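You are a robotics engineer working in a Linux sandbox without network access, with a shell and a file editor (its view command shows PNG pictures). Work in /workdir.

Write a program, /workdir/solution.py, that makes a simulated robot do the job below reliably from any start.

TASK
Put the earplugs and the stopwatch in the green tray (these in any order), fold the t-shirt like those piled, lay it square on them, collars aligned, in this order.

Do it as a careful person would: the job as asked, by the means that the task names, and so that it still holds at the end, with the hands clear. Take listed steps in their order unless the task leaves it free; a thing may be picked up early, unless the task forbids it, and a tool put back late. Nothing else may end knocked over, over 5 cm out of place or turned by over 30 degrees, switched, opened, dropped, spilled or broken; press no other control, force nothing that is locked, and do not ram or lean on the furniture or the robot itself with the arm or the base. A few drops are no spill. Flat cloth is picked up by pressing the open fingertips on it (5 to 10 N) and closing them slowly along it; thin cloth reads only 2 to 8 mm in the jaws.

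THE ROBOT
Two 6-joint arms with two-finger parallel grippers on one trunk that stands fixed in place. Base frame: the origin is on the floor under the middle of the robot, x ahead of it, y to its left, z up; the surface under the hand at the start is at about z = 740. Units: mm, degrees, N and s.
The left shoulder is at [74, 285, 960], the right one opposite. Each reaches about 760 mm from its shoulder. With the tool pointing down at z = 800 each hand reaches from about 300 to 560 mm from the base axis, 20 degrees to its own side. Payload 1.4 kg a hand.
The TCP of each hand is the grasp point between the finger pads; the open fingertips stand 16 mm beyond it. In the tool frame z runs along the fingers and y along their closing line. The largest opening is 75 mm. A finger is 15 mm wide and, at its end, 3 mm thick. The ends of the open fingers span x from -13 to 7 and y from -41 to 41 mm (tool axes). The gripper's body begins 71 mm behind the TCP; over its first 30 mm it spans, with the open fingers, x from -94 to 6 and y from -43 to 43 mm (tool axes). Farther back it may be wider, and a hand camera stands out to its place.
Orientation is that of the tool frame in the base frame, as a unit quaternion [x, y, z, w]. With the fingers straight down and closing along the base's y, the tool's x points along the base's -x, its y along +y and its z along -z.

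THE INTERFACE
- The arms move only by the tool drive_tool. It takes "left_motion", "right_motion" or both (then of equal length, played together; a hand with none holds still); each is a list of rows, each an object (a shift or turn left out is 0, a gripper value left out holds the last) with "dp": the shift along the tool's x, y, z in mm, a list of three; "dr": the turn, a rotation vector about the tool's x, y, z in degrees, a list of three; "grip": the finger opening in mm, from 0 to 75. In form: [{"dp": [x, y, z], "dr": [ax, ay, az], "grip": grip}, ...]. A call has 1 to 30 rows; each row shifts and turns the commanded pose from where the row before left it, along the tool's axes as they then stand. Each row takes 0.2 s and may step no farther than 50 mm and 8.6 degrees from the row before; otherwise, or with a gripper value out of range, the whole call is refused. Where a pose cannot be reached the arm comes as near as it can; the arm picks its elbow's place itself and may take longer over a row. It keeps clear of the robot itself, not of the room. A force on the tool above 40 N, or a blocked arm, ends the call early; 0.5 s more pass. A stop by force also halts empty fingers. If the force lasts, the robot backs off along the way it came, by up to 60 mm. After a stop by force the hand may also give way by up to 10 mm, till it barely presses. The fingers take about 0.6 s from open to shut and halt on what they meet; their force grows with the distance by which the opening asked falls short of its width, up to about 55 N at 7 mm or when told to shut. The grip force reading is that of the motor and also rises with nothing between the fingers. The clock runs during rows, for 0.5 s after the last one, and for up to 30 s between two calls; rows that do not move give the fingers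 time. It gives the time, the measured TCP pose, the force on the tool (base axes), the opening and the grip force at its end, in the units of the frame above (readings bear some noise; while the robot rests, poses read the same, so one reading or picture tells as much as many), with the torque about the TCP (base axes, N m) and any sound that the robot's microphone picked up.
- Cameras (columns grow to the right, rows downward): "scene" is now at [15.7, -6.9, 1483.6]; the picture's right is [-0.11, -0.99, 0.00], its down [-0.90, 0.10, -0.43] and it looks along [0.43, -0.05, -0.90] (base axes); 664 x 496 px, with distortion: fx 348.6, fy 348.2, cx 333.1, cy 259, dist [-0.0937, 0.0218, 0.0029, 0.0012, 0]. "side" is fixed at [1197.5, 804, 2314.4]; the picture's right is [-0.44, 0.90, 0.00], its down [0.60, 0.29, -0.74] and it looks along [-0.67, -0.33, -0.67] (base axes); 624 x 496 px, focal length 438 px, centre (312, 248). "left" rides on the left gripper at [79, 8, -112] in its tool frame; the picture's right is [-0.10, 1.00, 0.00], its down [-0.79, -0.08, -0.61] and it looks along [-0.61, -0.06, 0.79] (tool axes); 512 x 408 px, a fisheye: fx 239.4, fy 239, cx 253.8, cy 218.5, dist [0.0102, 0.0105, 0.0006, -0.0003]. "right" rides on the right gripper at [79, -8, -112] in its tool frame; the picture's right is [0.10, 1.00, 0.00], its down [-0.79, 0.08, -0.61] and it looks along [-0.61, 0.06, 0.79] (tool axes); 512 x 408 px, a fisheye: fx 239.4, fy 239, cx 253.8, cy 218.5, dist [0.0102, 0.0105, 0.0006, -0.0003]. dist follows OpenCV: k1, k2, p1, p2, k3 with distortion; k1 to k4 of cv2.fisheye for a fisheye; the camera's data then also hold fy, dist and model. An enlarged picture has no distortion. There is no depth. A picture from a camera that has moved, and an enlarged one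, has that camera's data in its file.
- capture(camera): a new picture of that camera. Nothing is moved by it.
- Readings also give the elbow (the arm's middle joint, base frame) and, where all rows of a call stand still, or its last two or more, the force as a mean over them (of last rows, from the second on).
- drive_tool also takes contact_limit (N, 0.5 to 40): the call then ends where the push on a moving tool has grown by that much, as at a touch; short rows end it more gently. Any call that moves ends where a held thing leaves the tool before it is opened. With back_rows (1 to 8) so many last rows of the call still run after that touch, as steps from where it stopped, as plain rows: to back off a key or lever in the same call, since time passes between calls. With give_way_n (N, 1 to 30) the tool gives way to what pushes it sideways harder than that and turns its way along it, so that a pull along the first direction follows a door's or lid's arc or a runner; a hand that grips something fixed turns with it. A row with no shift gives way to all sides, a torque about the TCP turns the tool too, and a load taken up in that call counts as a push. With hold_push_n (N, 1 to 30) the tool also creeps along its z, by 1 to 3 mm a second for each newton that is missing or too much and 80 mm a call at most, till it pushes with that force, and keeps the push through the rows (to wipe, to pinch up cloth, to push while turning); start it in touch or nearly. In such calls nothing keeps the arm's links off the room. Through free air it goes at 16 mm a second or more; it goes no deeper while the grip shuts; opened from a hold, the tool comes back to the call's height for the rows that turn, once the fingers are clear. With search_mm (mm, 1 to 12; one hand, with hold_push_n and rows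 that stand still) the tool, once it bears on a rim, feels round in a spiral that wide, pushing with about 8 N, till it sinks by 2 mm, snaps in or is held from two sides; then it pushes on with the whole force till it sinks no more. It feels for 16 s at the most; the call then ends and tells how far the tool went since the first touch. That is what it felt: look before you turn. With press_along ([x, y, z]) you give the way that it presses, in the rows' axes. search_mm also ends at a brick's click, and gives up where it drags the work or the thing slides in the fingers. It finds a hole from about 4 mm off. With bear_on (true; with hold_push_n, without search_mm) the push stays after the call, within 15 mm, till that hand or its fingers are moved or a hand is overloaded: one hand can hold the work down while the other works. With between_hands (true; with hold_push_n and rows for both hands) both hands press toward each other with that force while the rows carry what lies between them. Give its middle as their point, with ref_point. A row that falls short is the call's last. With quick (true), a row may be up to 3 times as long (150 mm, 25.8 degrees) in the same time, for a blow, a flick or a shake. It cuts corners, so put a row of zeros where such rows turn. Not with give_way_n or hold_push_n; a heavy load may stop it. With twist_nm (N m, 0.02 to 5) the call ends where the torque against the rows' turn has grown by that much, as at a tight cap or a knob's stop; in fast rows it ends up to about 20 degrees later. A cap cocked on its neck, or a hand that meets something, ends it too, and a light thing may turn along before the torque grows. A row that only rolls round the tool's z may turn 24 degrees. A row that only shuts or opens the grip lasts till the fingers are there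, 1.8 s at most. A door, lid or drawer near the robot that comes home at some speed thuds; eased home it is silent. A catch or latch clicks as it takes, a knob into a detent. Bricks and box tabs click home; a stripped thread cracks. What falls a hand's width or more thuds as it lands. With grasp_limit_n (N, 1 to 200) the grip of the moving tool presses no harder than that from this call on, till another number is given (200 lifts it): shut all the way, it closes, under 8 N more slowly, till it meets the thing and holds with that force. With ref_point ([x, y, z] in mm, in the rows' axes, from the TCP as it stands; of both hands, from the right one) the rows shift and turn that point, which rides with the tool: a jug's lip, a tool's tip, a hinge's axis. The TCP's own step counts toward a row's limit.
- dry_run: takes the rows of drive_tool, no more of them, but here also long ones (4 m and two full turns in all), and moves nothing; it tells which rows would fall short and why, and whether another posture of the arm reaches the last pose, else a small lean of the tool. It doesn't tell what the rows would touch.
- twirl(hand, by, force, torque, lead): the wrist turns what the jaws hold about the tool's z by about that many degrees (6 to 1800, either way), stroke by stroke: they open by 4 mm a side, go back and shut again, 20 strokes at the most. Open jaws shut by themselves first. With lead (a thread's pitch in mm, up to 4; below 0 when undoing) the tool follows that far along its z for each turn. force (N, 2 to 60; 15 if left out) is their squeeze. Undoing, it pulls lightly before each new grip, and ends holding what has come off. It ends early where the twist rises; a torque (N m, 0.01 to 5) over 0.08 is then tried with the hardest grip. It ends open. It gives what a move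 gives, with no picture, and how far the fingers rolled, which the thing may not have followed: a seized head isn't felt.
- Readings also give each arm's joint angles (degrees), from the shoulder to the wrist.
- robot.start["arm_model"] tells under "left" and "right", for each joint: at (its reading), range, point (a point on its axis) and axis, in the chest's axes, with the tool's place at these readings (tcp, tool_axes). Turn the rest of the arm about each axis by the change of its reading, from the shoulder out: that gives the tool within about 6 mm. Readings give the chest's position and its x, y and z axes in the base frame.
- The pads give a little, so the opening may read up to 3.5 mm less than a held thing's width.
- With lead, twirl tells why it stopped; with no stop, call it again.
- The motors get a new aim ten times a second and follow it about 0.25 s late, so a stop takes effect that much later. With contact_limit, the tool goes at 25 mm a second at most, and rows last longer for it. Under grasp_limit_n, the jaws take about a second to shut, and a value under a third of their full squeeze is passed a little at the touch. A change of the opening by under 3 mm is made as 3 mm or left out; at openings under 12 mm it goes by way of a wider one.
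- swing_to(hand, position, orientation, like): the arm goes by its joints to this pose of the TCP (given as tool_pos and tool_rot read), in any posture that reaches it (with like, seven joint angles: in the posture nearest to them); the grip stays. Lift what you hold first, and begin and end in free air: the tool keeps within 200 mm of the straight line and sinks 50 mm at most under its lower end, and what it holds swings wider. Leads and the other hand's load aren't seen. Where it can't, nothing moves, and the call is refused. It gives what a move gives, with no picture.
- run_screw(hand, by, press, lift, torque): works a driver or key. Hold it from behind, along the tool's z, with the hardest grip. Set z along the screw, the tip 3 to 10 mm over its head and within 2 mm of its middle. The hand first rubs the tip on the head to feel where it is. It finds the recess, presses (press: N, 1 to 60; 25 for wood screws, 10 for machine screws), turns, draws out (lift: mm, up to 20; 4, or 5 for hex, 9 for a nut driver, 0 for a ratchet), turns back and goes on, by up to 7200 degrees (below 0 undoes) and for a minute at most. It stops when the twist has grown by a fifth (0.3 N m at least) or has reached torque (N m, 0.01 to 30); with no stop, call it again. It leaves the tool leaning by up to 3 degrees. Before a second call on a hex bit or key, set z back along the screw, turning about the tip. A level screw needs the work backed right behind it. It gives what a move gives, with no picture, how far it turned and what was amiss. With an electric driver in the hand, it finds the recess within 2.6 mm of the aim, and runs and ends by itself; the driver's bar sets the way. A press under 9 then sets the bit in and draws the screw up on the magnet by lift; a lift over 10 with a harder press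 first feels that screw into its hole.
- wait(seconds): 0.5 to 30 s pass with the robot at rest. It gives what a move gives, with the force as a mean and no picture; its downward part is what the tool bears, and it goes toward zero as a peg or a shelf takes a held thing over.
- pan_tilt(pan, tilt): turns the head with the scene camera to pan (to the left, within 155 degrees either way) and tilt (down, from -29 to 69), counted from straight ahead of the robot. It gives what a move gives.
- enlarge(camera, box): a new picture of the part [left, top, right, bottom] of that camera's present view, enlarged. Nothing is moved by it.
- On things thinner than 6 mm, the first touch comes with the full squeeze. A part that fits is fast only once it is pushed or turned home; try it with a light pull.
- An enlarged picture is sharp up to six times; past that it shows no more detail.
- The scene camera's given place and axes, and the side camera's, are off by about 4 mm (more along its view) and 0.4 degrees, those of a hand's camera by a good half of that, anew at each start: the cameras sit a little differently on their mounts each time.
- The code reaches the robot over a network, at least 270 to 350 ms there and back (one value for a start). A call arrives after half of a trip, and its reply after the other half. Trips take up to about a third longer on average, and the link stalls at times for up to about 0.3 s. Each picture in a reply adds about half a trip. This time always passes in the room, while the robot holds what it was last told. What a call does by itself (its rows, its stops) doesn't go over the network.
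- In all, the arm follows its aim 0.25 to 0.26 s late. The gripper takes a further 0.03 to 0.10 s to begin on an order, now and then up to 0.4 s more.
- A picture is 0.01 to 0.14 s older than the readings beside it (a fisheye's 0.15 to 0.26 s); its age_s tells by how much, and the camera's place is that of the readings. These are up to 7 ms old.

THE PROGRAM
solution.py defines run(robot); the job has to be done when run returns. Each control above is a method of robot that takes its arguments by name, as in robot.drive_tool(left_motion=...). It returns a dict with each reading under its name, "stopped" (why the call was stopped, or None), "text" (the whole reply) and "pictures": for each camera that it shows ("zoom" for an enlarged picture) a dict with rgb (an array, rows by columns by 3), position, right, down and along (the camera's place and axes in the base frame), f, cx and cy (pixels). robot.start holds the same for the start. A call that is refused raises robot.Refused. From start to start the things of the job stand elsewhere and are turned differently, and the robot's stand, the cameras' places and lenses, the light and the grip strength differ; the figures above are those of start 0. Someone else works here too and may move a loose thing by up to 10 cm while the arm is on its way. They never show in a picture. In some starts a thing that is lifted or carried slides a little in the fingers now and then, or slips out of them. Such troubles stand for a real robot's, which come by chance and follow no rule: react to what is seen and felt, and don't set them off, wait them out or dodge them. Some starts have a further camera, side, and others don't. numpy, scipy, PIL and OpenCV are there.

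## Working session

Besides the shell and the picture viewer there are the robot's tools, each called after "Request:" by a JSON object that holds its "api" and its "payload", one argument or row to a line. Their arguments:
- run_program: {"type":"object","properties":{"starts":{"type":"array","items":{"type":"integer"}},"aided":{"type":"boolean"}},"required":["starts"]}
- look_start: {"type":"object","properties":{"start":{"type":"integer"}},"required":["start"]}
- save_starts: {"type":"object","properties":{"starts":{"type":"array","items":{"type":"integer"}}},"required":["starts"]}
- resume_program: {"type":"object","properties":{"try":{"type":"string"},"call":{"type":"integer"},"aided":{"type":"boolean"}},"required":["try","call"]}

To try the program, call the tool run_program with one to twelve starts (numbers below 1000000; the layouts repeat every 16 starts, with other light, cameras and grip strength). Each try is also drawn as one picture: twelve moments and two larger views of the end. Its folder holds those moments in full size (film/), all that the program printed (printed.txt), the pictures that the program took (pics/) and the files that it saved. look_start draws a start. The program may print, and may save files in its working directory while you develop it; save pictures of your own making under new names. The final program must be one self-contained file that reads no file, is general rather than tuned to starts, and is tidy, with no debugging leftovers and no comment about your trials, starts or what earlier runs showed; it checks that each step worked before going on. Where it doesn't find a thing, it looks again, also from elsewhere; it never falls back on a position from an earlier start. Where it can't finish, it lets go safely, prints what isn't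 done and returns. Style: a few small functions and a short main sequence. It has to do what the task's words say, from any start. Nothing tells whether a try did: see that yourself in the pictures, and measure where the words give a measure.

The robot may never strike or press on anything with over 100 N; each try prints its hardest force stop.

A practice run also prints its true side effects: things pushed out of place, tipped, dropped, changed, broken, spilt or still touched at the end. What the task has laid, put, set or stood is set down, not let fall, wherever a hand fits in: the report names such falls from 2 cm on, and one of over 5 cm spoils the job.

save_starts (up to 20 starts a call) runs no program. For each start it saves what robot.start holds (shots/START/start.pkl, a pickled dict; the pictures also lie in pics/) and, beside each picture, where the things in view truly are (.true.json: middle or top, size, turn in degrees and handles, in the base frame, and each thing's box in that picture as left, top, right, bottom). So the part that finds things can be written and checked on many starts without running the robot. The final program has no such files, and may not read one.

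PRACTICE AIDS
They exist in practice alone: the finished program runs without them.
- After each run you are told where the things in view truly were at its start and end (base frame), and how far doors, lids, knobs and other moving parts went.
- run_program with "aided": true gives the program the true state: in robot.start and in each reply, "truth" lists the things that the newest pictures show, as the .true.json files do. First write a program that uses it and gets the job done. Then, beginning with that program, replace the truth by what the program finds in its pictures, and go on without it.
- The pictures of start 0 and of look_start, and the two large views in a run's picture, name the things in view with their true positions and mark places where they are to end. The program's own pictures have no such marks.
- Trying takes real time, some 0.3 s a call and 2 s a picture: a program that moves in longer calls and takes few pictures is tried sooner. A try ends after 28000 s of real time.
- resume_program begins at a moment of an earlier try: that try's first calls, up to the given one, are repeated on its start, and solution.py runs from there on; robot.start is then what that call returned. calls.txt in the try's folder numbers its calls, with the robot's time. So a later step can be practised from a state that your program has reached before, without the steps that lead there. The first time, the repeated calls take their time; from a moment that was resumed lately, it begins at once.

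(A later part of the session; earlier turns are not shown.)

View /workdir/view/scenes0.png

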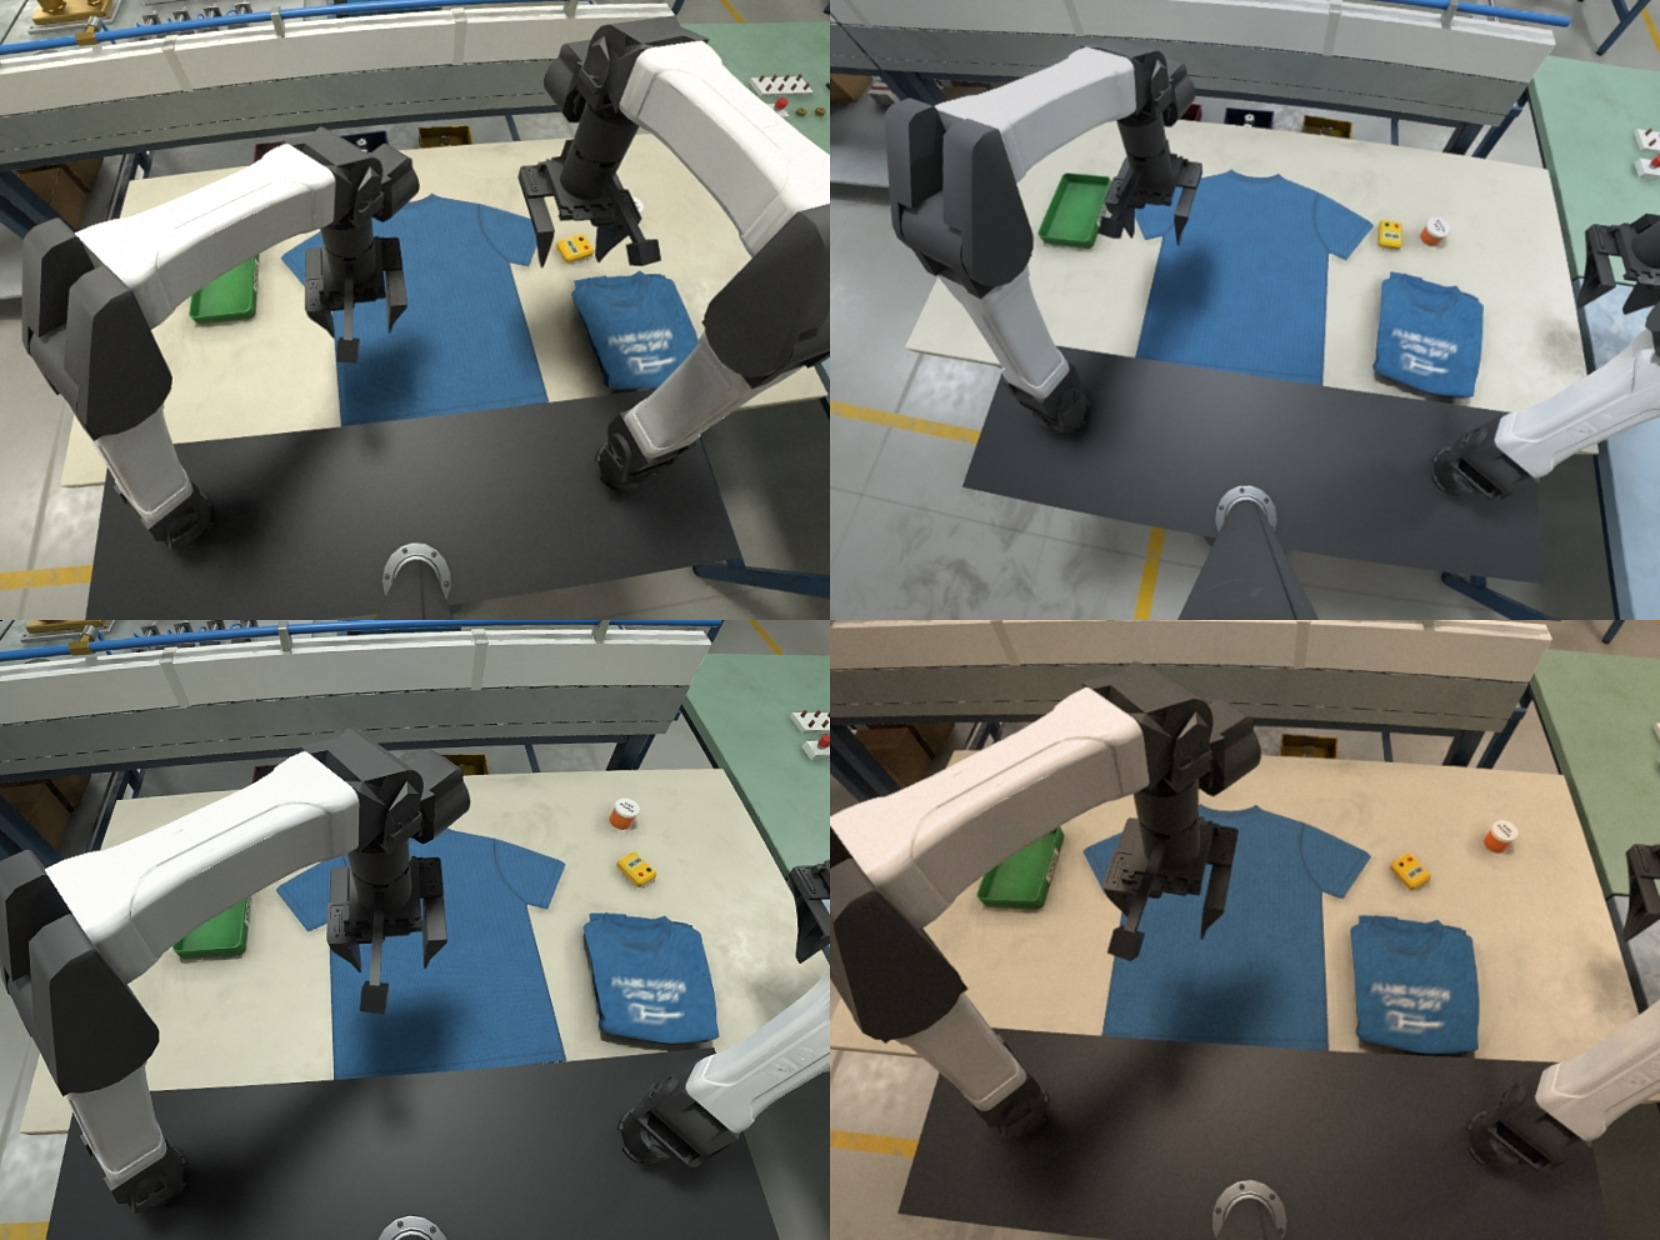

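View /workdir/view/scenes1.png

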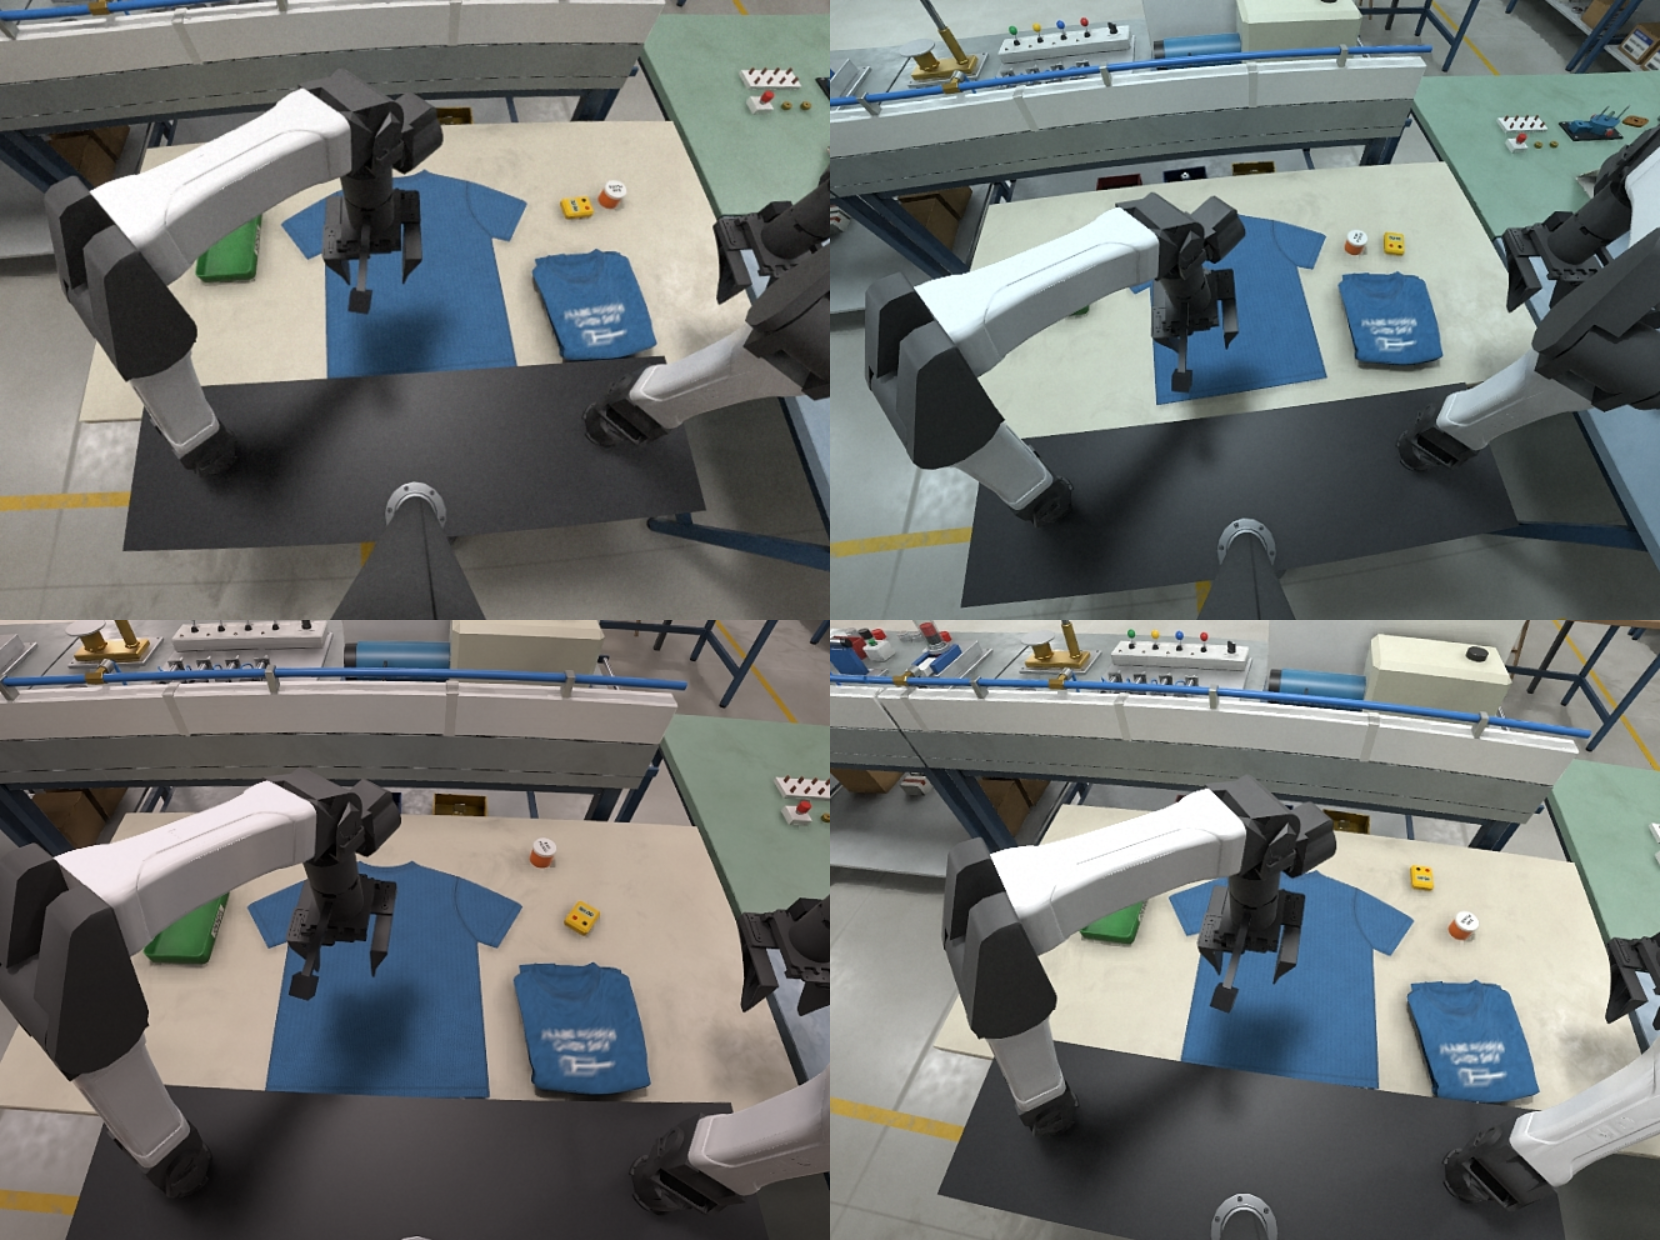

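View /workdir/view/scenes2.png

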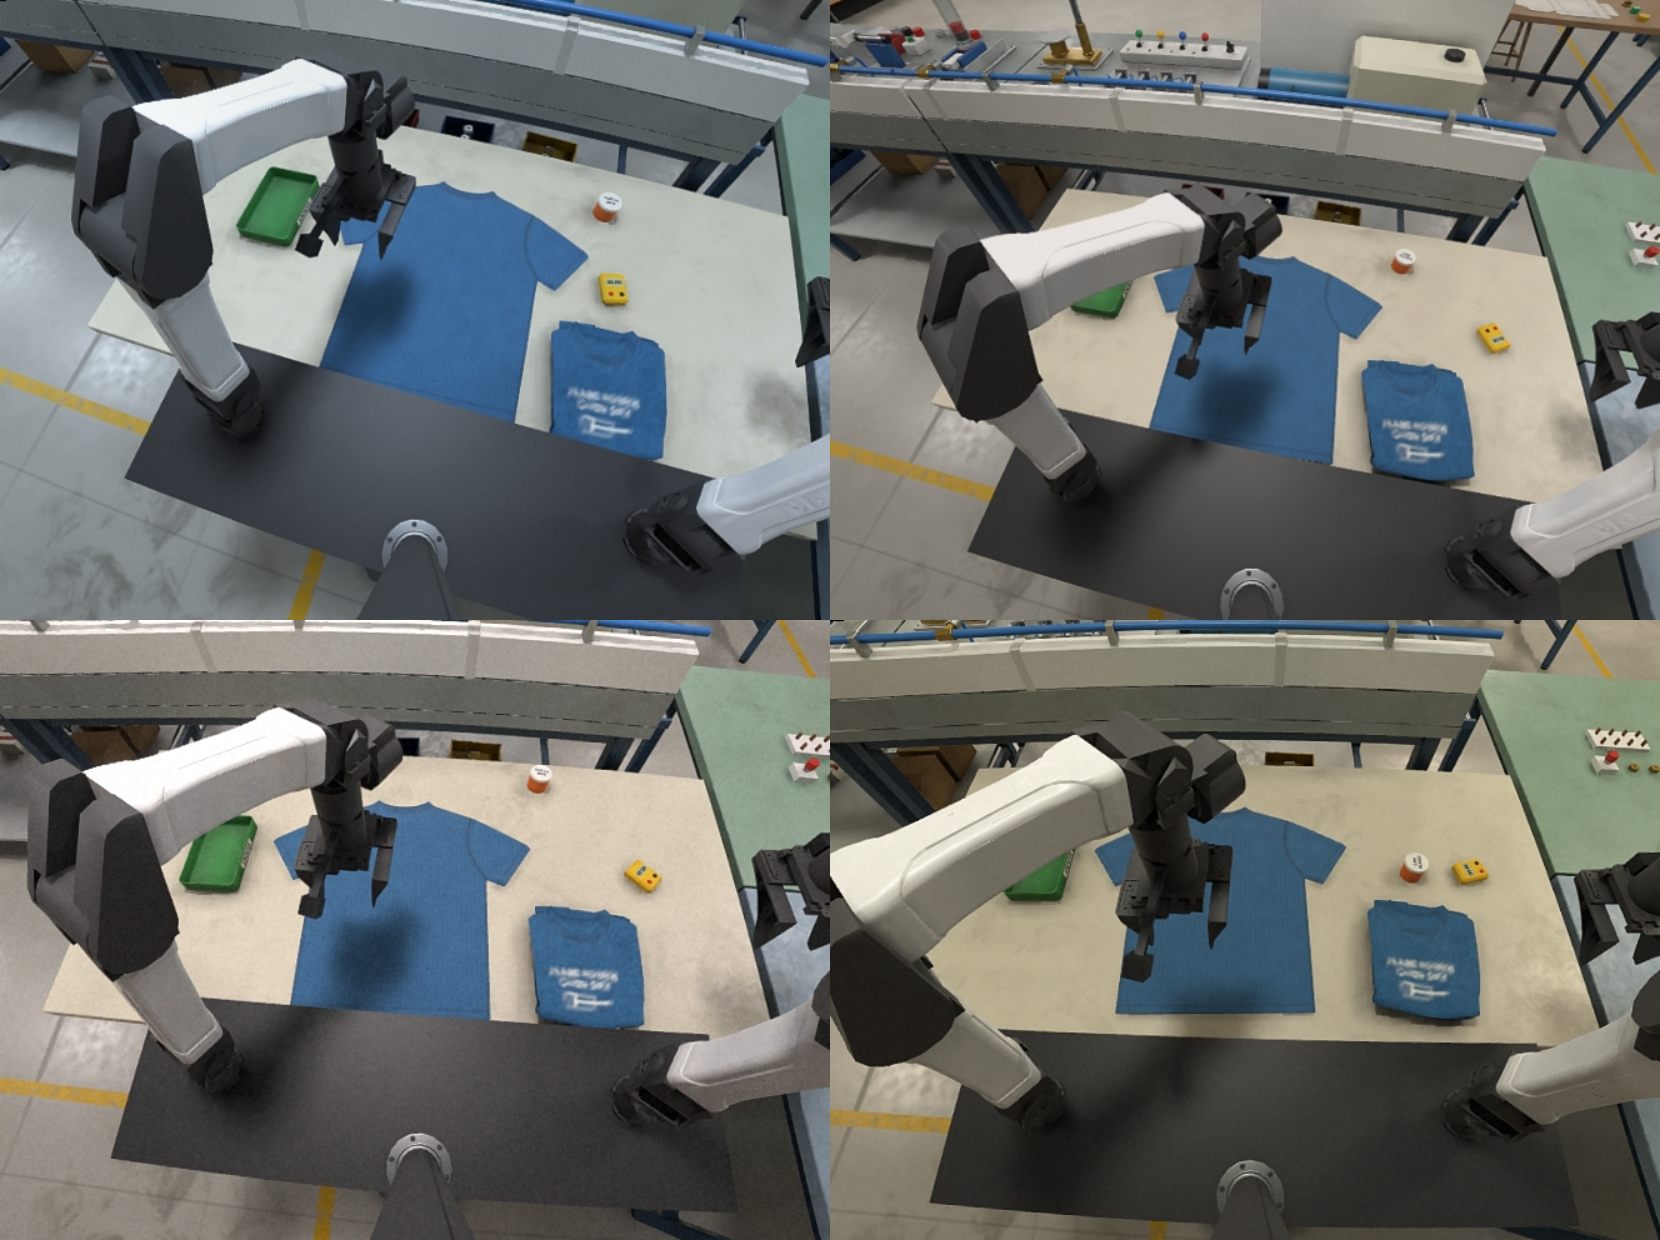

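View /workdir/view/scenes3.png

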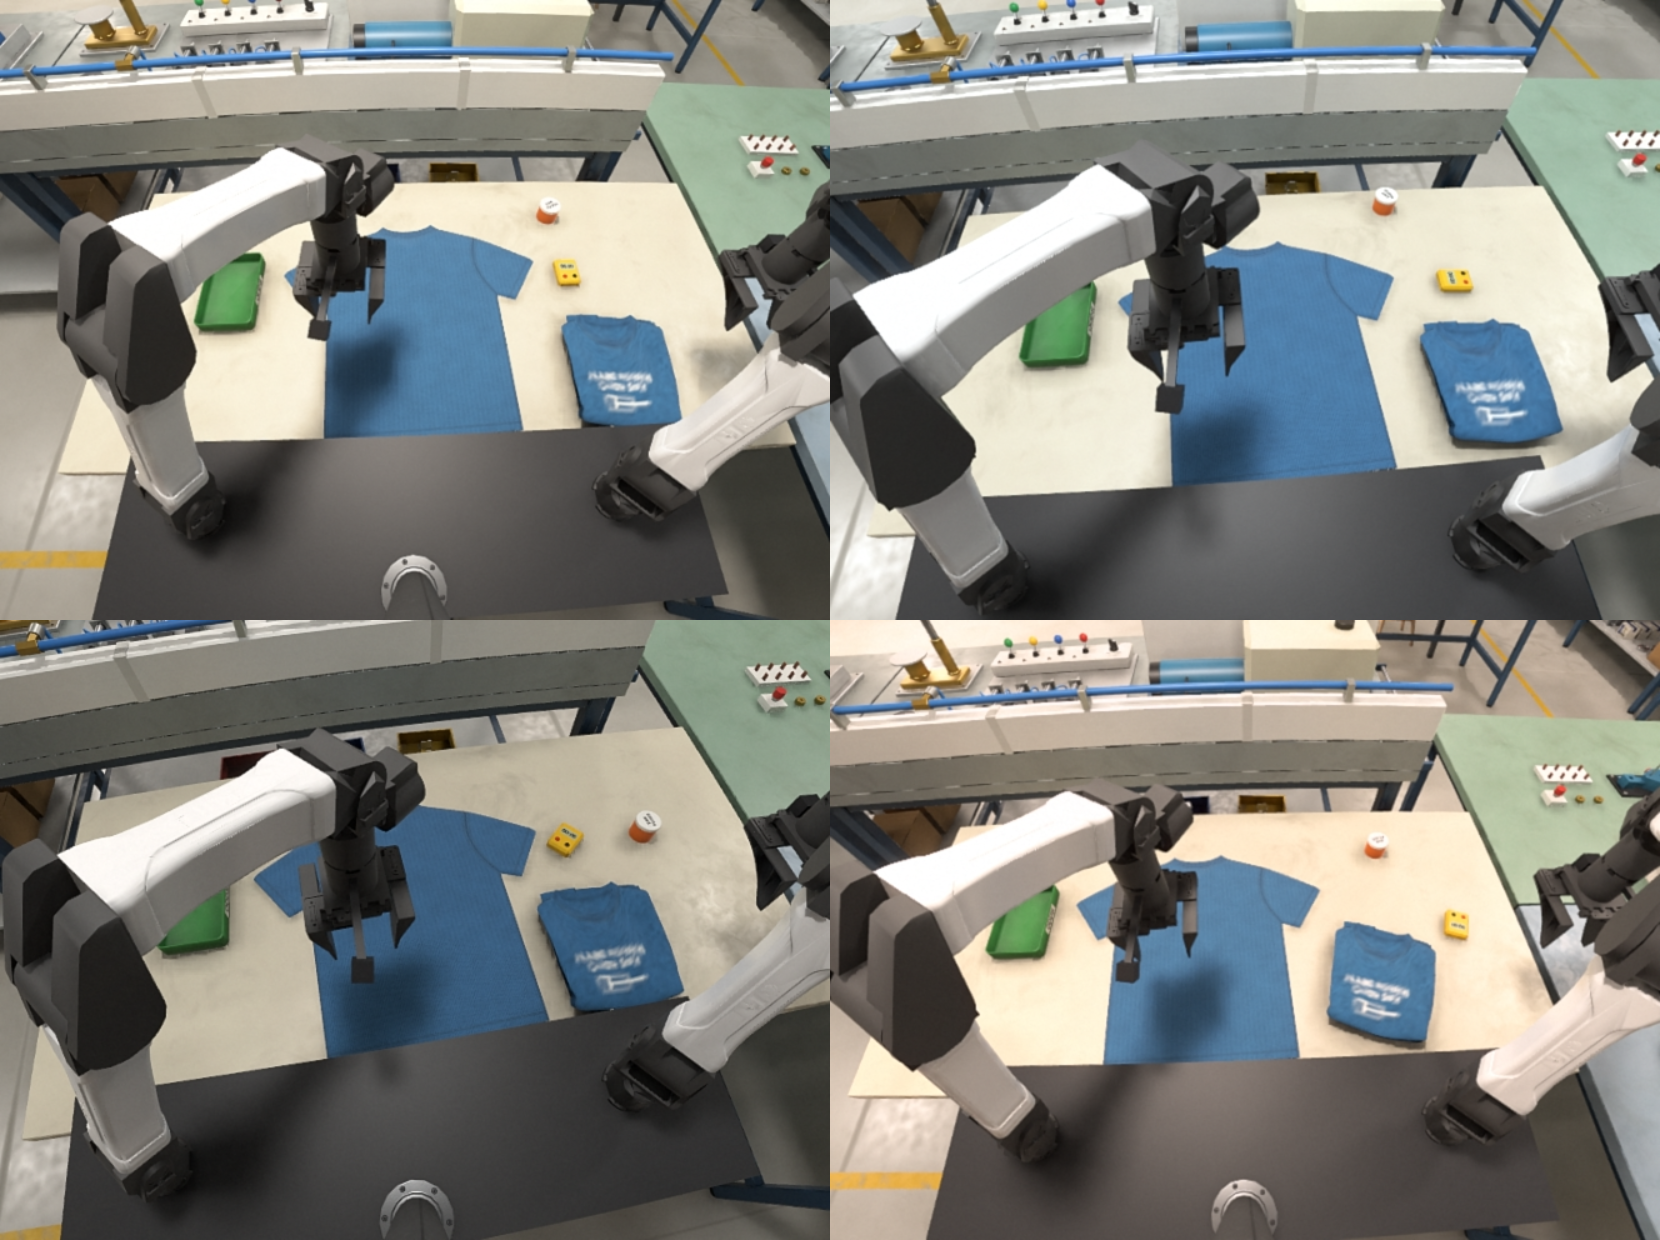

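```bash
cd /workdir; python3 -c "
import json,pickle,glob
for i in range(16):
    seen={}
    for c in ['scene','right','left','side']:
        try: t=json.load(open(f'shots/{i}/pics/000_{c}.true.json'))
        except: continue
        for th in t['things']:
            th.pop('box',None); seen[json.dumps(th)]=th
    d=pickle.load(open(f'shots/{i}/start.pkl','rb'))
    print('==',i,list(d['pictures']),d['left_tool_pos'],d['right_tool_pos'],d['head pan, tilt'],d['chest position'],d['pictures']['scene']['position'])
    for th in sorted(seen.values(),key=lambda t:t['name']):
        if th['name']=='odds tray': continue
        if 'corners' in th: print('  ',th['name'],th['centre'],[c[:2] for c in th['own_corners']],th['neck'])
        else: print('  ',th['name'],th.get('centre'),th.get('size'),th.get('yaw'))
" | sed 's/\.0//g'
```

```text
== 0 ['scene', 'right', 'left', 'side'] [271.8, 30.7, 952.2] [311.3, -242.9, 1022.8] [-6.4, 64.3] [0.1, -0, 960.2] [  15.7   -6.9 1483.6]
   blue t-shirt [444, -70, 742] [[191, -261], [178, 103], [561, 209], [580, -340]] [668, -62, 742]
   earplugs [576, -532, 762] [49, 49, 44] -110
   folded blue t-shirt [303, -453, 771] [215, 244, 21] -89
   folded blue t-shirt [312, -460, 750] [215, 244, 21] -91
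   green tray [505, 320, 757] [180, 120, 35] 0
   stopwatch [500, -392, 750] [50, 66, 20] 13
== 1 ['scene', 'right', 'left', 'side'] [343.1, 201.1, 951.1] [332.7, -518, 952.6] [8.4, 68.8] [-0, -0.1, 960] [   9.8    8.2 1479. ]
   blue t-shirt [444, 80, 742] [[191, -111], [178, 253], [561, 359], [580, -190]] [668, 88, 742]
   earplugs [564, -327, 762] [49, 49, 44] 26
   folded blue t-shirt [321, -303, 771] [215, 244, 21] -97
   folded blue t-shirt [329, -318, 750] [215, 244, 21] -99
   green tray [505, 470, 757] [180, 120, 35] 0
   plug-on coil [162, -860, 753] [22, 40, 26] -90
   stopwatch [549, -232, 750] [50, 66, 20] 89
== 2 ['scene', 'right', 'left', 'side'] [273.7, 8.1, 983.3] [249, -591.3, 952.3] [-4.6, 62] [-0.1, 0.1, 960.1] [  18.8   -5.2 1486.2]
   blue t-shirt [444, -70, 742] [[191, -261], [178, 103], [561, 209], [580, -340]] [668, -62, 742]
   earplugs [679, -493, 762] [49, 49, 44] -138
   folded blue t-shirt [316, -426, 771] [215, 244, 21] -98
   folded blue t-shirt [325, -442, 750] [215, 244, 21] -101
   stopwatch [545, -482, 750] [50, 66, 20] -63
== 3 ['scene', 'right', 'left', 'side'] [252.2, 100.2, 1015.3] [317.3, -530.7, 951.8] [3.4, 64.4] [-0, -0, 959.9] [  15.9    3.7 1483.5]
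   blue t-shirt [444, 80, 742] [[191, -111], [178, 253], [561, 359], [580, -190]] [668, 88, 742]
   earplugs [624, -451, 762] [49, 49, 44] -145
   folded blue t-shirt [308, -247, 771] [215, 244, 21] -92
   folded blue t-shirt [317, -258, 750] [215, 244, 21] -95
   plug-on coil [162, -860, 753] [22, 40, 26] -90
   stopwatch [536, -267, 750] [50, 66, 20] 127
== 4 ['scene', 'right', 'left', 'side'] [272, 33.6, 984.2] [223.6, -507, 970.2] [-3.8, 68.8] [-0.1, 0, 960] [  10.3   -3.8 1479. ]
   blue t-shirt [444, -20, 742] [[191, -211], [178, 153], [561, 259], [580, -290]] [668, -12, 742]
   earplugs [573, -492, 762] [49, 49, 44] 88
   folded blue t-shirt [306, -377, 771] [215, 244, 21] -85
   folded blue t-shirt [320, -381, 750] [215, 244, 21] -87
   stopwatch [549, -407, 750] [50, 66, 20] 6
== 5 ['scene', 'right', 'left', 'side'] [266.1, 51.7, 952.1] [226.4, -493, 1022.2] [-7.3, 62.7] [-0, -0.1, 960.1] [  17.5   -8.2 1485.4]
   blue t-shirt [494, -20, 742] [[241, -211], [228, 153], [611, 259], [630, -290]] [718, -12, 742]
   earplugs [577, -360, 762] [49, 49, 44] -34
   folded blue t-shirt [360, -378, 771] [215, 244, 21] -95
   folded blue t-shirt [369, -391, 750] [215, 244, 21] -98
   stopwatch [571, -466, 750] [50, 66, 20] -107
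== 6 ['scene', 'right', 'left', 'side'] [312.6, 109.9, 951.4] [263.6, -456, 971.9] [1.7, 58.9] [-0, 0.3, 960.1] [  22.5    2.  1489.8]
   blue t-shirt [444, 80, 742] [[191, -111], [178, 253], [561, 359], [580, -190]] [668, 88, 742]
   earplugs [702, -249, 762] [49, 49, 44] -159
   folded blue t-shirt [312, -266, 771] [215, 244, 21] -88
   folded blue t-shirt [322, -273, 750] [215, 244, 21] -90
   stopwatch [543, -313, 750] [50, 66, 20] -127
== 7 ['scene', 'right', 'left', 'side'] [270, 46.5, 991.1] [291.4, -561.9, 952.8] [8.2, 59.6] [-0.1, -0.1, 960.1] [  21.     9.6 1489. ]
   blue t-shirt [444, -20, 742] [[191, -211], [178, 153], [561, 259], [580, -290]] [668, -12, 742]
   earplugs [561, -399, 762] [49, 49, 44] 136
   folded blue t-shirt [303, -379, 771] [215, 244, 21] -80
   folded blue t-shirt [316, -377, 750] [215, 244, 21] -82
   stopwatch [697, -322, 750] [50, 66, 20] 90
== 8 ['scene', 'right', 'left', 'side'] [339.7, 203.7, 949.3] [339.6, -505.7, 952.1] [16.3, 66.1] [-0.1, 0.2, 960] [  11.4   16.8 1481.7]
   blue t-shirt [444, 80, 742] [[191, -111], [178, 253], [561, 359], [580, -190]] [668, 88, 742]
   earplugs [699, -217, 762] [49, 49, 44] 91
   folded blue t-shirt [291, -253, 771] [215, 244, 21] -85
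   folded blue t-shirt [305, -256, 750] [215, 244, 21] -87
   green tray [505, 470, 757] [180, 120, 35] 0
   plug-on coil [162, -860, 753] [22, 40, 26] -90
   stopwatch [505, -251, 750] [50, 66, 20] -76
== 9 ['scene', 'right', 'left', 'side'] [302.8, 127.9, 953.2] [321.5, -530.1, 953] [11.7, 59.1] [-0.2, -0.1, 960] [  20.8   13.9 1489.5]
   blue t-shirt [444, 80, 742] [[191, -111], [178, 253], [561, 359], [580, -190]] [668, 88, 742]
   earplugs [708, -242, 762] [49, 49, 44] -101
   folded blue t-shirt [307, -261, 771] [215, 244, 21] -84
   folded blue t-shirt [321, -264, 750] [215, 244, 21] -87
   plug-on coil [162, -860, 753] [22, 40, 26] -90
   stopwatch [533, -452, 750] [50, 66, 20] 119
== 10 ['scene', 'right', 'left', 'side'] [307.2, 128.7, 949.7] [262.4, -466.3, 1006] [4.4, 66.7] [0.1, -0, 960] [  12.8    4.5 1481.1]
   blue t-shirt [444, 80, 742] [[191, -111], [178, 253], [561, 359], [580, -190]] [668, 88, 742]
   earplugs [759, -222, 762] [49, 49, 44] 80
   folded blue t-shirt [302, -283, 771] [215, 244, 21] -91
   folded blue t-shirt [311, -292, 750] [215, 244, 21] -93
   green tray [505, 470, 757] [180, 120, 35] 0
   stopwatch [518, -434, 750] [50, 66, 20] -42
== 11 ['scene', 'right', 'left', 'side'] [253.9, 99.3, 1008.1] [254, -477.4, 991.6] [1.9, 63.3] [0, 0.2, 960] [  17.3    2.1 1484.7]
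   blue t-shirt [494, 80, 742] [[241, -111], [228, 253], [611, 359], [630, -190]] [718, 88, 742]
   earplugs [555, -331, 762] [49, 49, 44] -1
   folded blue t-shirt [347, -315, 771] [215, 244, 21] -96
   folded blue t-shirt [356, -328, 750] [215, 244, 21] -98
   plug-on coil [212, -860, 753] [22, 40, 26] -90
   stopwatch [561, -462, 750] [50, 66, 20] 17
== 12 ['scene', 'right', 'left', 'side'] [324.3, 89.2, 950.8] [291.2, -562.4, 951] [-2.1, 61.5] [-0.1, 0.2, 960] [  20.2   -2.5 1485.3]
   blue t-shirt [444, -20, 742] [[191, -211], [178, 153], [561, 259], [580, -290]] [668, -12, 742]
   earplugs [708, -354, 762] [49, 49, 44] -62
   folded blue t-shirt [297, -413, 771] [215, 244, 21] -94
   folded blue t-shirt [306, -425, 750] [215, 244, 21] -96
   green tray [505, 370, 757] [180, 120, 35] 0
   stopwatch [534, -364, 750] [50, 66, 20] -90
== 13 ['scene', 'right', 'left', 'side'] [267.1, 42, 1002] [214.7, -503.9, 1013.5] [-4.3, 58.6] [0.1, 0.1, 960] [  22.7   -5.1 1490.2]
   blue t-shirt [444, -70, 742] [[191, -261], [178, 103], [561, 209], [580, -340]] [668, -62, 742]
   earplugs [772, -371, 762] [49, 49, 44] 26
   folded blue t-shirt [327, -453, 771] [215, 244, 21] -91
   folded blue t-shirt [336, -462, 750] [215, 244, 21] -94
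   green tray [505, 320, 757] [180, 120, 35] 0
   stopwatch [550, -468, 750] [50, 66, 20] -4
== 14 ['scene', 'right', 'left', 'side'] [273.9, 3.4, 953.1] [245.5, -593.5, 953.1] [-9.1, 64.7] [0.1, -0.1, 959.9] [  14.8   -9.8 1483.2]
   blue t-shirt [444, -70, 742] [[191, -261], [178, 103], [561, 209], [580, -340]] [668, -62, 742]
   earplugs [535, -560, 762] [49, 49, 44] 6
   folded blue t-shirt [300, -392, 771] [215, 244, 21] -90
   folded blue t-shirt [309, -401, 750] [215, 244, 21] -93
   green tray [505, 320, 757] [180, 120, 35] 0
   stopwatch [537, -395, 750] [50, 66, 20] -138
== 15 ['scene', 'right', 'left', 'side'] [310.3, 116, 950.7] [307, -545.4, 951.3] [-2.3, 60.8] [0, -0, 960] [  20.2   -2.7 1487.6]
   blue t-shirt [444, 80, 742] [[191, -111], [178, 253], [561, 359], [580, -190]] [668, 88, 742]
   earplugs [689, -348, 762] [49, 49, 44] 107
   folded blue t-shirt [335, -284, 771] [215, 244, 21] -107
   folded blue t-shirt [341, -295, 750] [215, 244, 21] -110
   plug-on coil [162, -860, 753] [22, 40, 26] -90
   plug-on coil [162, -915, 753] [22, 40, 26] -82
   stopwatch [464, -489, 750] [50, 66, 20] 71
```

```bash
cd /workdir; which gcc g++ cc clang; python3 -c "import numba" ; python3 -c "import matplotlib"; cat > dev/cam.py <<'E'
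import numpy as np, cv2, json, pickle
def load(path):
    d=json.load(open(path.replace('.png','.json')))
    d={k:(np.array(v) if isinstance(v,list) else v) for k,v in d.items()}
    d['rgb']=cv2.imread(path)[:,:,::-1].copy()
    return d
def project(pic,P):
    P=np.asarray(P,float); d=P-pic['position']
    x,y,z=d@pic['right'],d@pic['down'],d@pic['along']
    k=pic.get('dist')
    if pic.get('model')=='fisheye':
        r=np.hypot(x,y)+1e-9; t=np.arctan2(r,z)
        s=t*(1+k[0]*t**2+k[1]*t**4+k[2]*t**6+k[3]*t**8)/r
        u,v=x*s,y*s
    else:
        u,v=x/z,y/z
        if k is not None:
            r2=u*u+v*v; s=1+k[0]*r2+k[1]*r2**2+k[4]*r2**3
            u,v=u*s+2*k[2]*u*v+k[3]*(r2+2*u*u), v*s+k[2]*(r2+2*v*v)+2*k[3]*u*v
    return np.stack([pic['f']*u+pic['cx'],pic.get('fy',pic['f'])*v+pic['cy']],-1)
def top(pic,z,x0=100,x1=900,y0=-700,y1=700,s=1.0):
    xs=np.arange(x1,x0,-s); ys=np.arange(y1,y0,-s)
    X,Y=np.meshgrid(xs,ys,indexing='ij')
    uv=project(pic,np.stack([X,Y,np.full_like(X,z,dtype=float)],-1)).astype(np.float32)
    return cv2.remap(pic['rgb'],uv[...,0],uv[...,1],cv2.INTER_CUBIC)
def grid(im,x0=100,x1=900,y0=-700,y1=700,s=1.0,step=100):
    im=np.ascontiguousarray(im[:,:,::-1])
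    for x in range(int(np.ceil(x0/step))*step,int(x1),step):
        r=int((x1-x)/s); im[r,::4]=(0,0,255); cv2.putText(im,str(x),(2,r-2),0,0.4,(0,0,255))
    for y in range(int(np.ceil(y0/step))*step+step,int(y1),step):
        c=int((y1-y)/s); im[::4,c]=(0,0,255); cv2.putText(im,str(y),(c+2,12),0,0.4,(0,0,255))
    return im
E
cd dev; python3 -c "
from cam import *
p=load('../shots/11/pics/000_scene.png')
cv2.imwrite('../view/top.png',grid(top(p,742)))
"
```

```text
which: no gcc in (/usr/local/sbin:/usr/local/bin:/usr/sbin:/usr/bin:/sbin:/bin)
which: no g++ in (/usr/local/sbin:/usr/local/bin:/usr/sbin:/usr/bin:/sbin:/bin)
which: no cc in (/usr/local/sbin:/usr/local/bin:/usr/sbin:/usr/bin:/sbin:/bin)
which: no clang in (/usr/local/sbin:/usr/local/bin:/usr/sbin:/usr/bin:/sbin:/bin)
Traceback (most recent call last):
  File "<string>", line 1, in <module>
    import numba
ModuleNotFoundError: No module named 'numba'
Traceback (most recent call last):
  File "<string>", line 1, in <module>
    import matplotlib
ModuleNotFoundError: No module named 'matplotlib'
Traceback (most recent call last):
  File "<string>", line 4, in <module>
    cv2.imwrite('../view/top.png',grid(top(p,742)))
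                                  ~~~~^^^^^^^^^^^^
  File "/workdir/dev/cam.py", line 29, in grid
    r=int((x1-x)/s); im[r,::4]=(0,0,255); cv2.putText(im,str(x),(2,r-2),0,0.4,(0,0,255))
                     ~~^^^^^^^
IndexError: index 800 is out of bounds for axis 0 with size 800
```

View /workdir/view/top.png

```text
The path /workdir/view/top.png does not exist. Please provide a valid path.
```

```bash
cd /workdir/dev; sed -i 's|range(int(np.ceil(x0/step))\*step,int(x1),step)|range(int(np.floor(x0/step))*step+step,int(x1),step)|; s|range(int(np.ceil(y0/step))\*step+step|range(int(np.floor(y0/step))*step+step|' cam.py; python3 -c "
from cam import *
p=load('../shots/11/pics/000_scene.png')
cv2.imwrite('../view/top.png',grid(top(p,742)))
"
```

```text
(no output)
```

View /workdir/view/top.png

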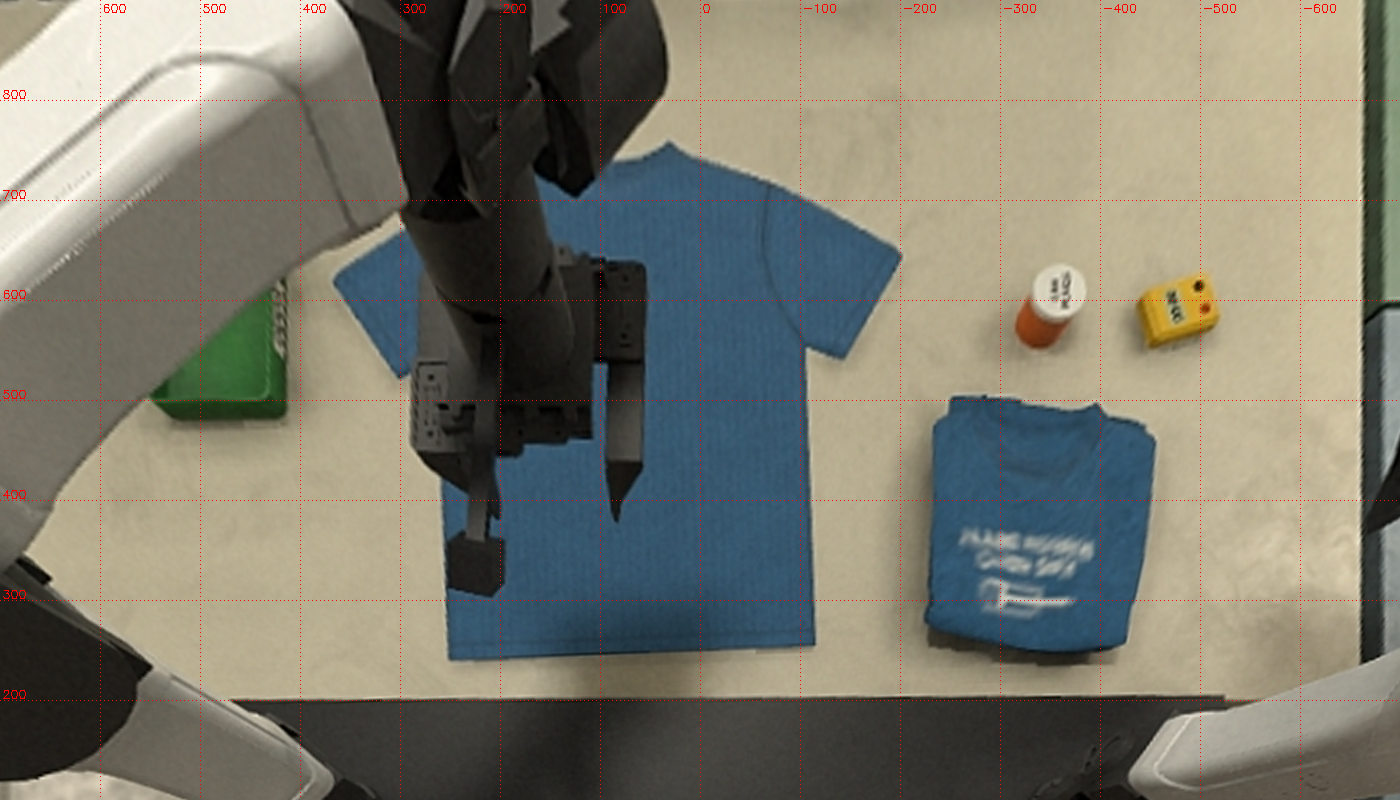

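```bash
cd /workdir/dev; python3 -c "
from cam import *
ims=[]
for i in (0,11):
    p=load(f'../shots/{i}/pics/000_side.png')
    ims.append(cv2.resize(p['rgb'][100:496,0:450,::-1],None,fx=2,fy=2,interpolation=cv2.INTER_CUBIC))
cv2.imwrite('../view/a.png',np.hstack(ims))
p=load('../shots/1/pics/000_scene.png')
cv2.imwrite('../view/top.png',grid(top(p,742,-400,1000,-900,900,1.5),-400,1000,-900,900,1.5))
import pickle
for i in (0,1,2):
    print(pickle.load(open(f'../shots/{i}/start.pkl','rb'))['arm_model'])
"
```

```text
{'left': {'at': [46.68, 21.65, 0.0, 84.93, 72.77, 90.31, 45.88], 'range': [[-148.0, 173.0], [-88.0, 118.0], [0.0, 0.0], [2.0, 175.0], [-88.0, 88.0], [2.0, 178.0], [-118.0, 118.0]], 'point': [[60.0, 300.0, -40.9], [73.7, 285.4, 0.0], [73.7, 285.4, 0.0], [140.5, 214.6, 245.4], [313.4, 31.3, 233.0], [341.0, 1.9, 159.4], [314.4, 30.5, 123.7]], 'axis': [[0.0, 0.0, -1.0], [0.7276, 0.6861, 0.0], [0.0, 0.0, 0.0], [0.7276, 0.6861, 0.0], [0.7276, 0.6861, 0.0], [0.686, -0.7275, 0.0113], [-0.0118, 0.0045, 0.9999]], 'slides': [False, False, False, False, False, False, False], 'tcp': [271.9, 30.6, -7.8], 'tool_axes': [[-0.9998, 0.014, -0.0118], [0.014, 0.9999, -0.0043], [0.0118, -0.0045, -0.9999]]}, 'right': {'at': [10.64, 6.77, 0.0, 87.71, 85.33, 89.36, 10.26], 'range': [[-148.0, 173.0], [-88.0, 118.0], [0.0, 0.0], [2.0, 175.0], [-88.0, 88.0], [2.0, 178.0], [-118.0, 118.0]], 'point': [[60.0, -300.0, -40.9], [79.7, -296.3, 0.0], [79.7, -296.3, 0.0], [110.2, -290.5, 262.2], [354.9, -244.6, 302.8], [394.0, -237.3, 228.9], [355.2, -244.1, 193.5]], 'axis': [[0.0, 0.0, 1.0], [-0.1847, 0.9828, 0.0], [0.0, 0.0, 0.0], [-0.1847, 0.9828, 0.0], [-0.1847, 0.9828, 0.0], [-0.9828, -0.1847, -0.0032], [0.001, 0.0116, -0.9999]], 'slides': [False, False, False, False, False, False, False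], 'tcp': [311.3, -242.9, 62.5], 'tool_axes': [[-1.0, -0.0067, -0.0011], [-0.0067, 0.9999, 0.0116], [0.001, 0.0116, -0.9999]]}}
{'left': {'at': [17.25, 15.01, 0.0, 93.98, 70.54, 90.71, 16.67], 'range': [[-148.0, 173.0], [-88.0, 118.0], [0.0, 0.0], [2.0, 175.0], [-88.0, 88.0], [2.0, 178.0], [-118.0, 118.0]], 'point': [[60.0, 300.0, -40.9], [79.1, 294.0, 0.0], [79.1, 294.0, 0.0], [144.4, 273.8, 255.0], [384.3, 199.3, 232.0], [422.6, 187.4, 158.4], [385.3, 199.4, 122.7]], 'axis': [[0.0, 0.0, -1.0], [0.2966, 0.955, 0.0], [0.0, 0.0, 0.0], [0.2966, 0.955, 0.0], [0.2966, 0.955, 0.0], [0.955, -0.2966, 0.0083], [-0.0116, -0.0093, 0.9999]], 'slides': [False, False, False, False, False, False, False], 'tcp': [342.8, 201.1, -8.8], 'tool_axes': [[-0.9999, 0.0102, -0.0115], [0.0101, 0.9999, 0.0095], [0.0116, 0.0093, -0.9999]]}, 'right': {'at': [-34.47, 24.54, 0.0, 80.77, 73.92, 90.37, -33.61], 'range': [[-148.0, 173.0], [-88.0, 118.0], [0.0, 0.0], [2.0, 175.0], [-88.0, 88.0], [2.0, 178.0], [-118.0, 118.0]], 'point': [[60.0, -300.0, -40.9], [76.5, -311.3, 0.0], [76.5, -311.3, 0.0], [166.9, -373.4, 240.2], [374.8, -516.1, 233.4], [408.1, -539.0, 159.9], [375.8, -517.1, 124.1]], 'axis': [[0.0, 0.0, 1.0], [0.566, 0.8244, 0.0], [0.0, 0.0, 0.0], [0.566, 0.8244, 0.0], [0.566, 0.8244, 0.0], [-0.8243, 0.566, -0.0135], [0.0075, -0.0129, -0.9999]], 'slides': [False, False, False, False, False, False, False], 'tcp': [332.8, -518.1, -7.3], 'tool_axes': [[-0.9999, 0.0151, -0.0077], [0.0152, 0.9998, -0.0128], [0.0075, -0.0129, -0.9999]]}}
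{'left': {'at': [48.85, 26.24, 0.0, 71.26, 81.93, 90.55, 48.03], 'range': [[-148.0, 173.0], [-88.0, 118.0], [0.0, 0.0], [2.0, 175.0], [-88.0, 88.0], [2.0, 178.0], [-118.0, 118.0]], 'point': [[60.0, 300.0, -40.9], [73.1, 284.9, 0.0], [73.1, 284.9, 0.0], [149.9, 197.0, 236.8], [314.9, 8.2, 264.3], [341.4, -22.0, 190.7], [315.9, 7.7, 155.0]], 'axis': [[0.0, 0.0, -1.0], [0.753, 0.658, 0.0], [0.0, 0.0, 0.0], [0.753, 0.658, 0.0], [0.753, 0.658, 0.0], [0.658, -0.753, 0.0099], [-0.0138, 0.0011, 0.9999]], 'slides': [False, False, False, False, False, False, False], 'tcp': [273.7, 8.1, 23.4], 'tool_axes': [[-0.9998, 0.0142, -0.0138], [0.0142, 0.9999, -0.0009], [0.0138, -0.0011, -0.9999]]}, 'right': {'at': [-51.34, 21.89, 0.0, 84.62, 72.73, 90.14, -50.37], 'range': [[-148.0, 173.0], [-88.0, 118.0], [0.0, 0.0], [2.0, 175.0], [-88.0, 88.0], [2.0, 178.0], [-118.0, 118.0]], 'point': [[60.0, -300.0, -40.9], [72.5, -315.6, 0.0], [72.5, -315.6, 0.0], [134.0, -392.4, 245.0], [291.4, -589.2, 232.9], [316.6, -620.8, 159.4], [292.2, -590.4, 123.6]], 'axis': [[0.0, 0.0, 1.0], [0.7809, 0.6247, 0.0], [0.0, 0.0, 0.0], [0.7809, 0.6247, 0.0], [0.7809, 0.6247, 0.0], [-0.6246, 0.7808, -0.0133], [0.0064, -0.0119, -0.9999]], 'slides': [False, False, False, False, False, False, False], 'tcp': [249.0, -591.2, -7.7], 'tool_axes': [[-0.9998, 0.017, -0.0066], [0.0171, 0.9998, -0.0118], [0.0064, -0.0119, -0.9999]]}}
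```

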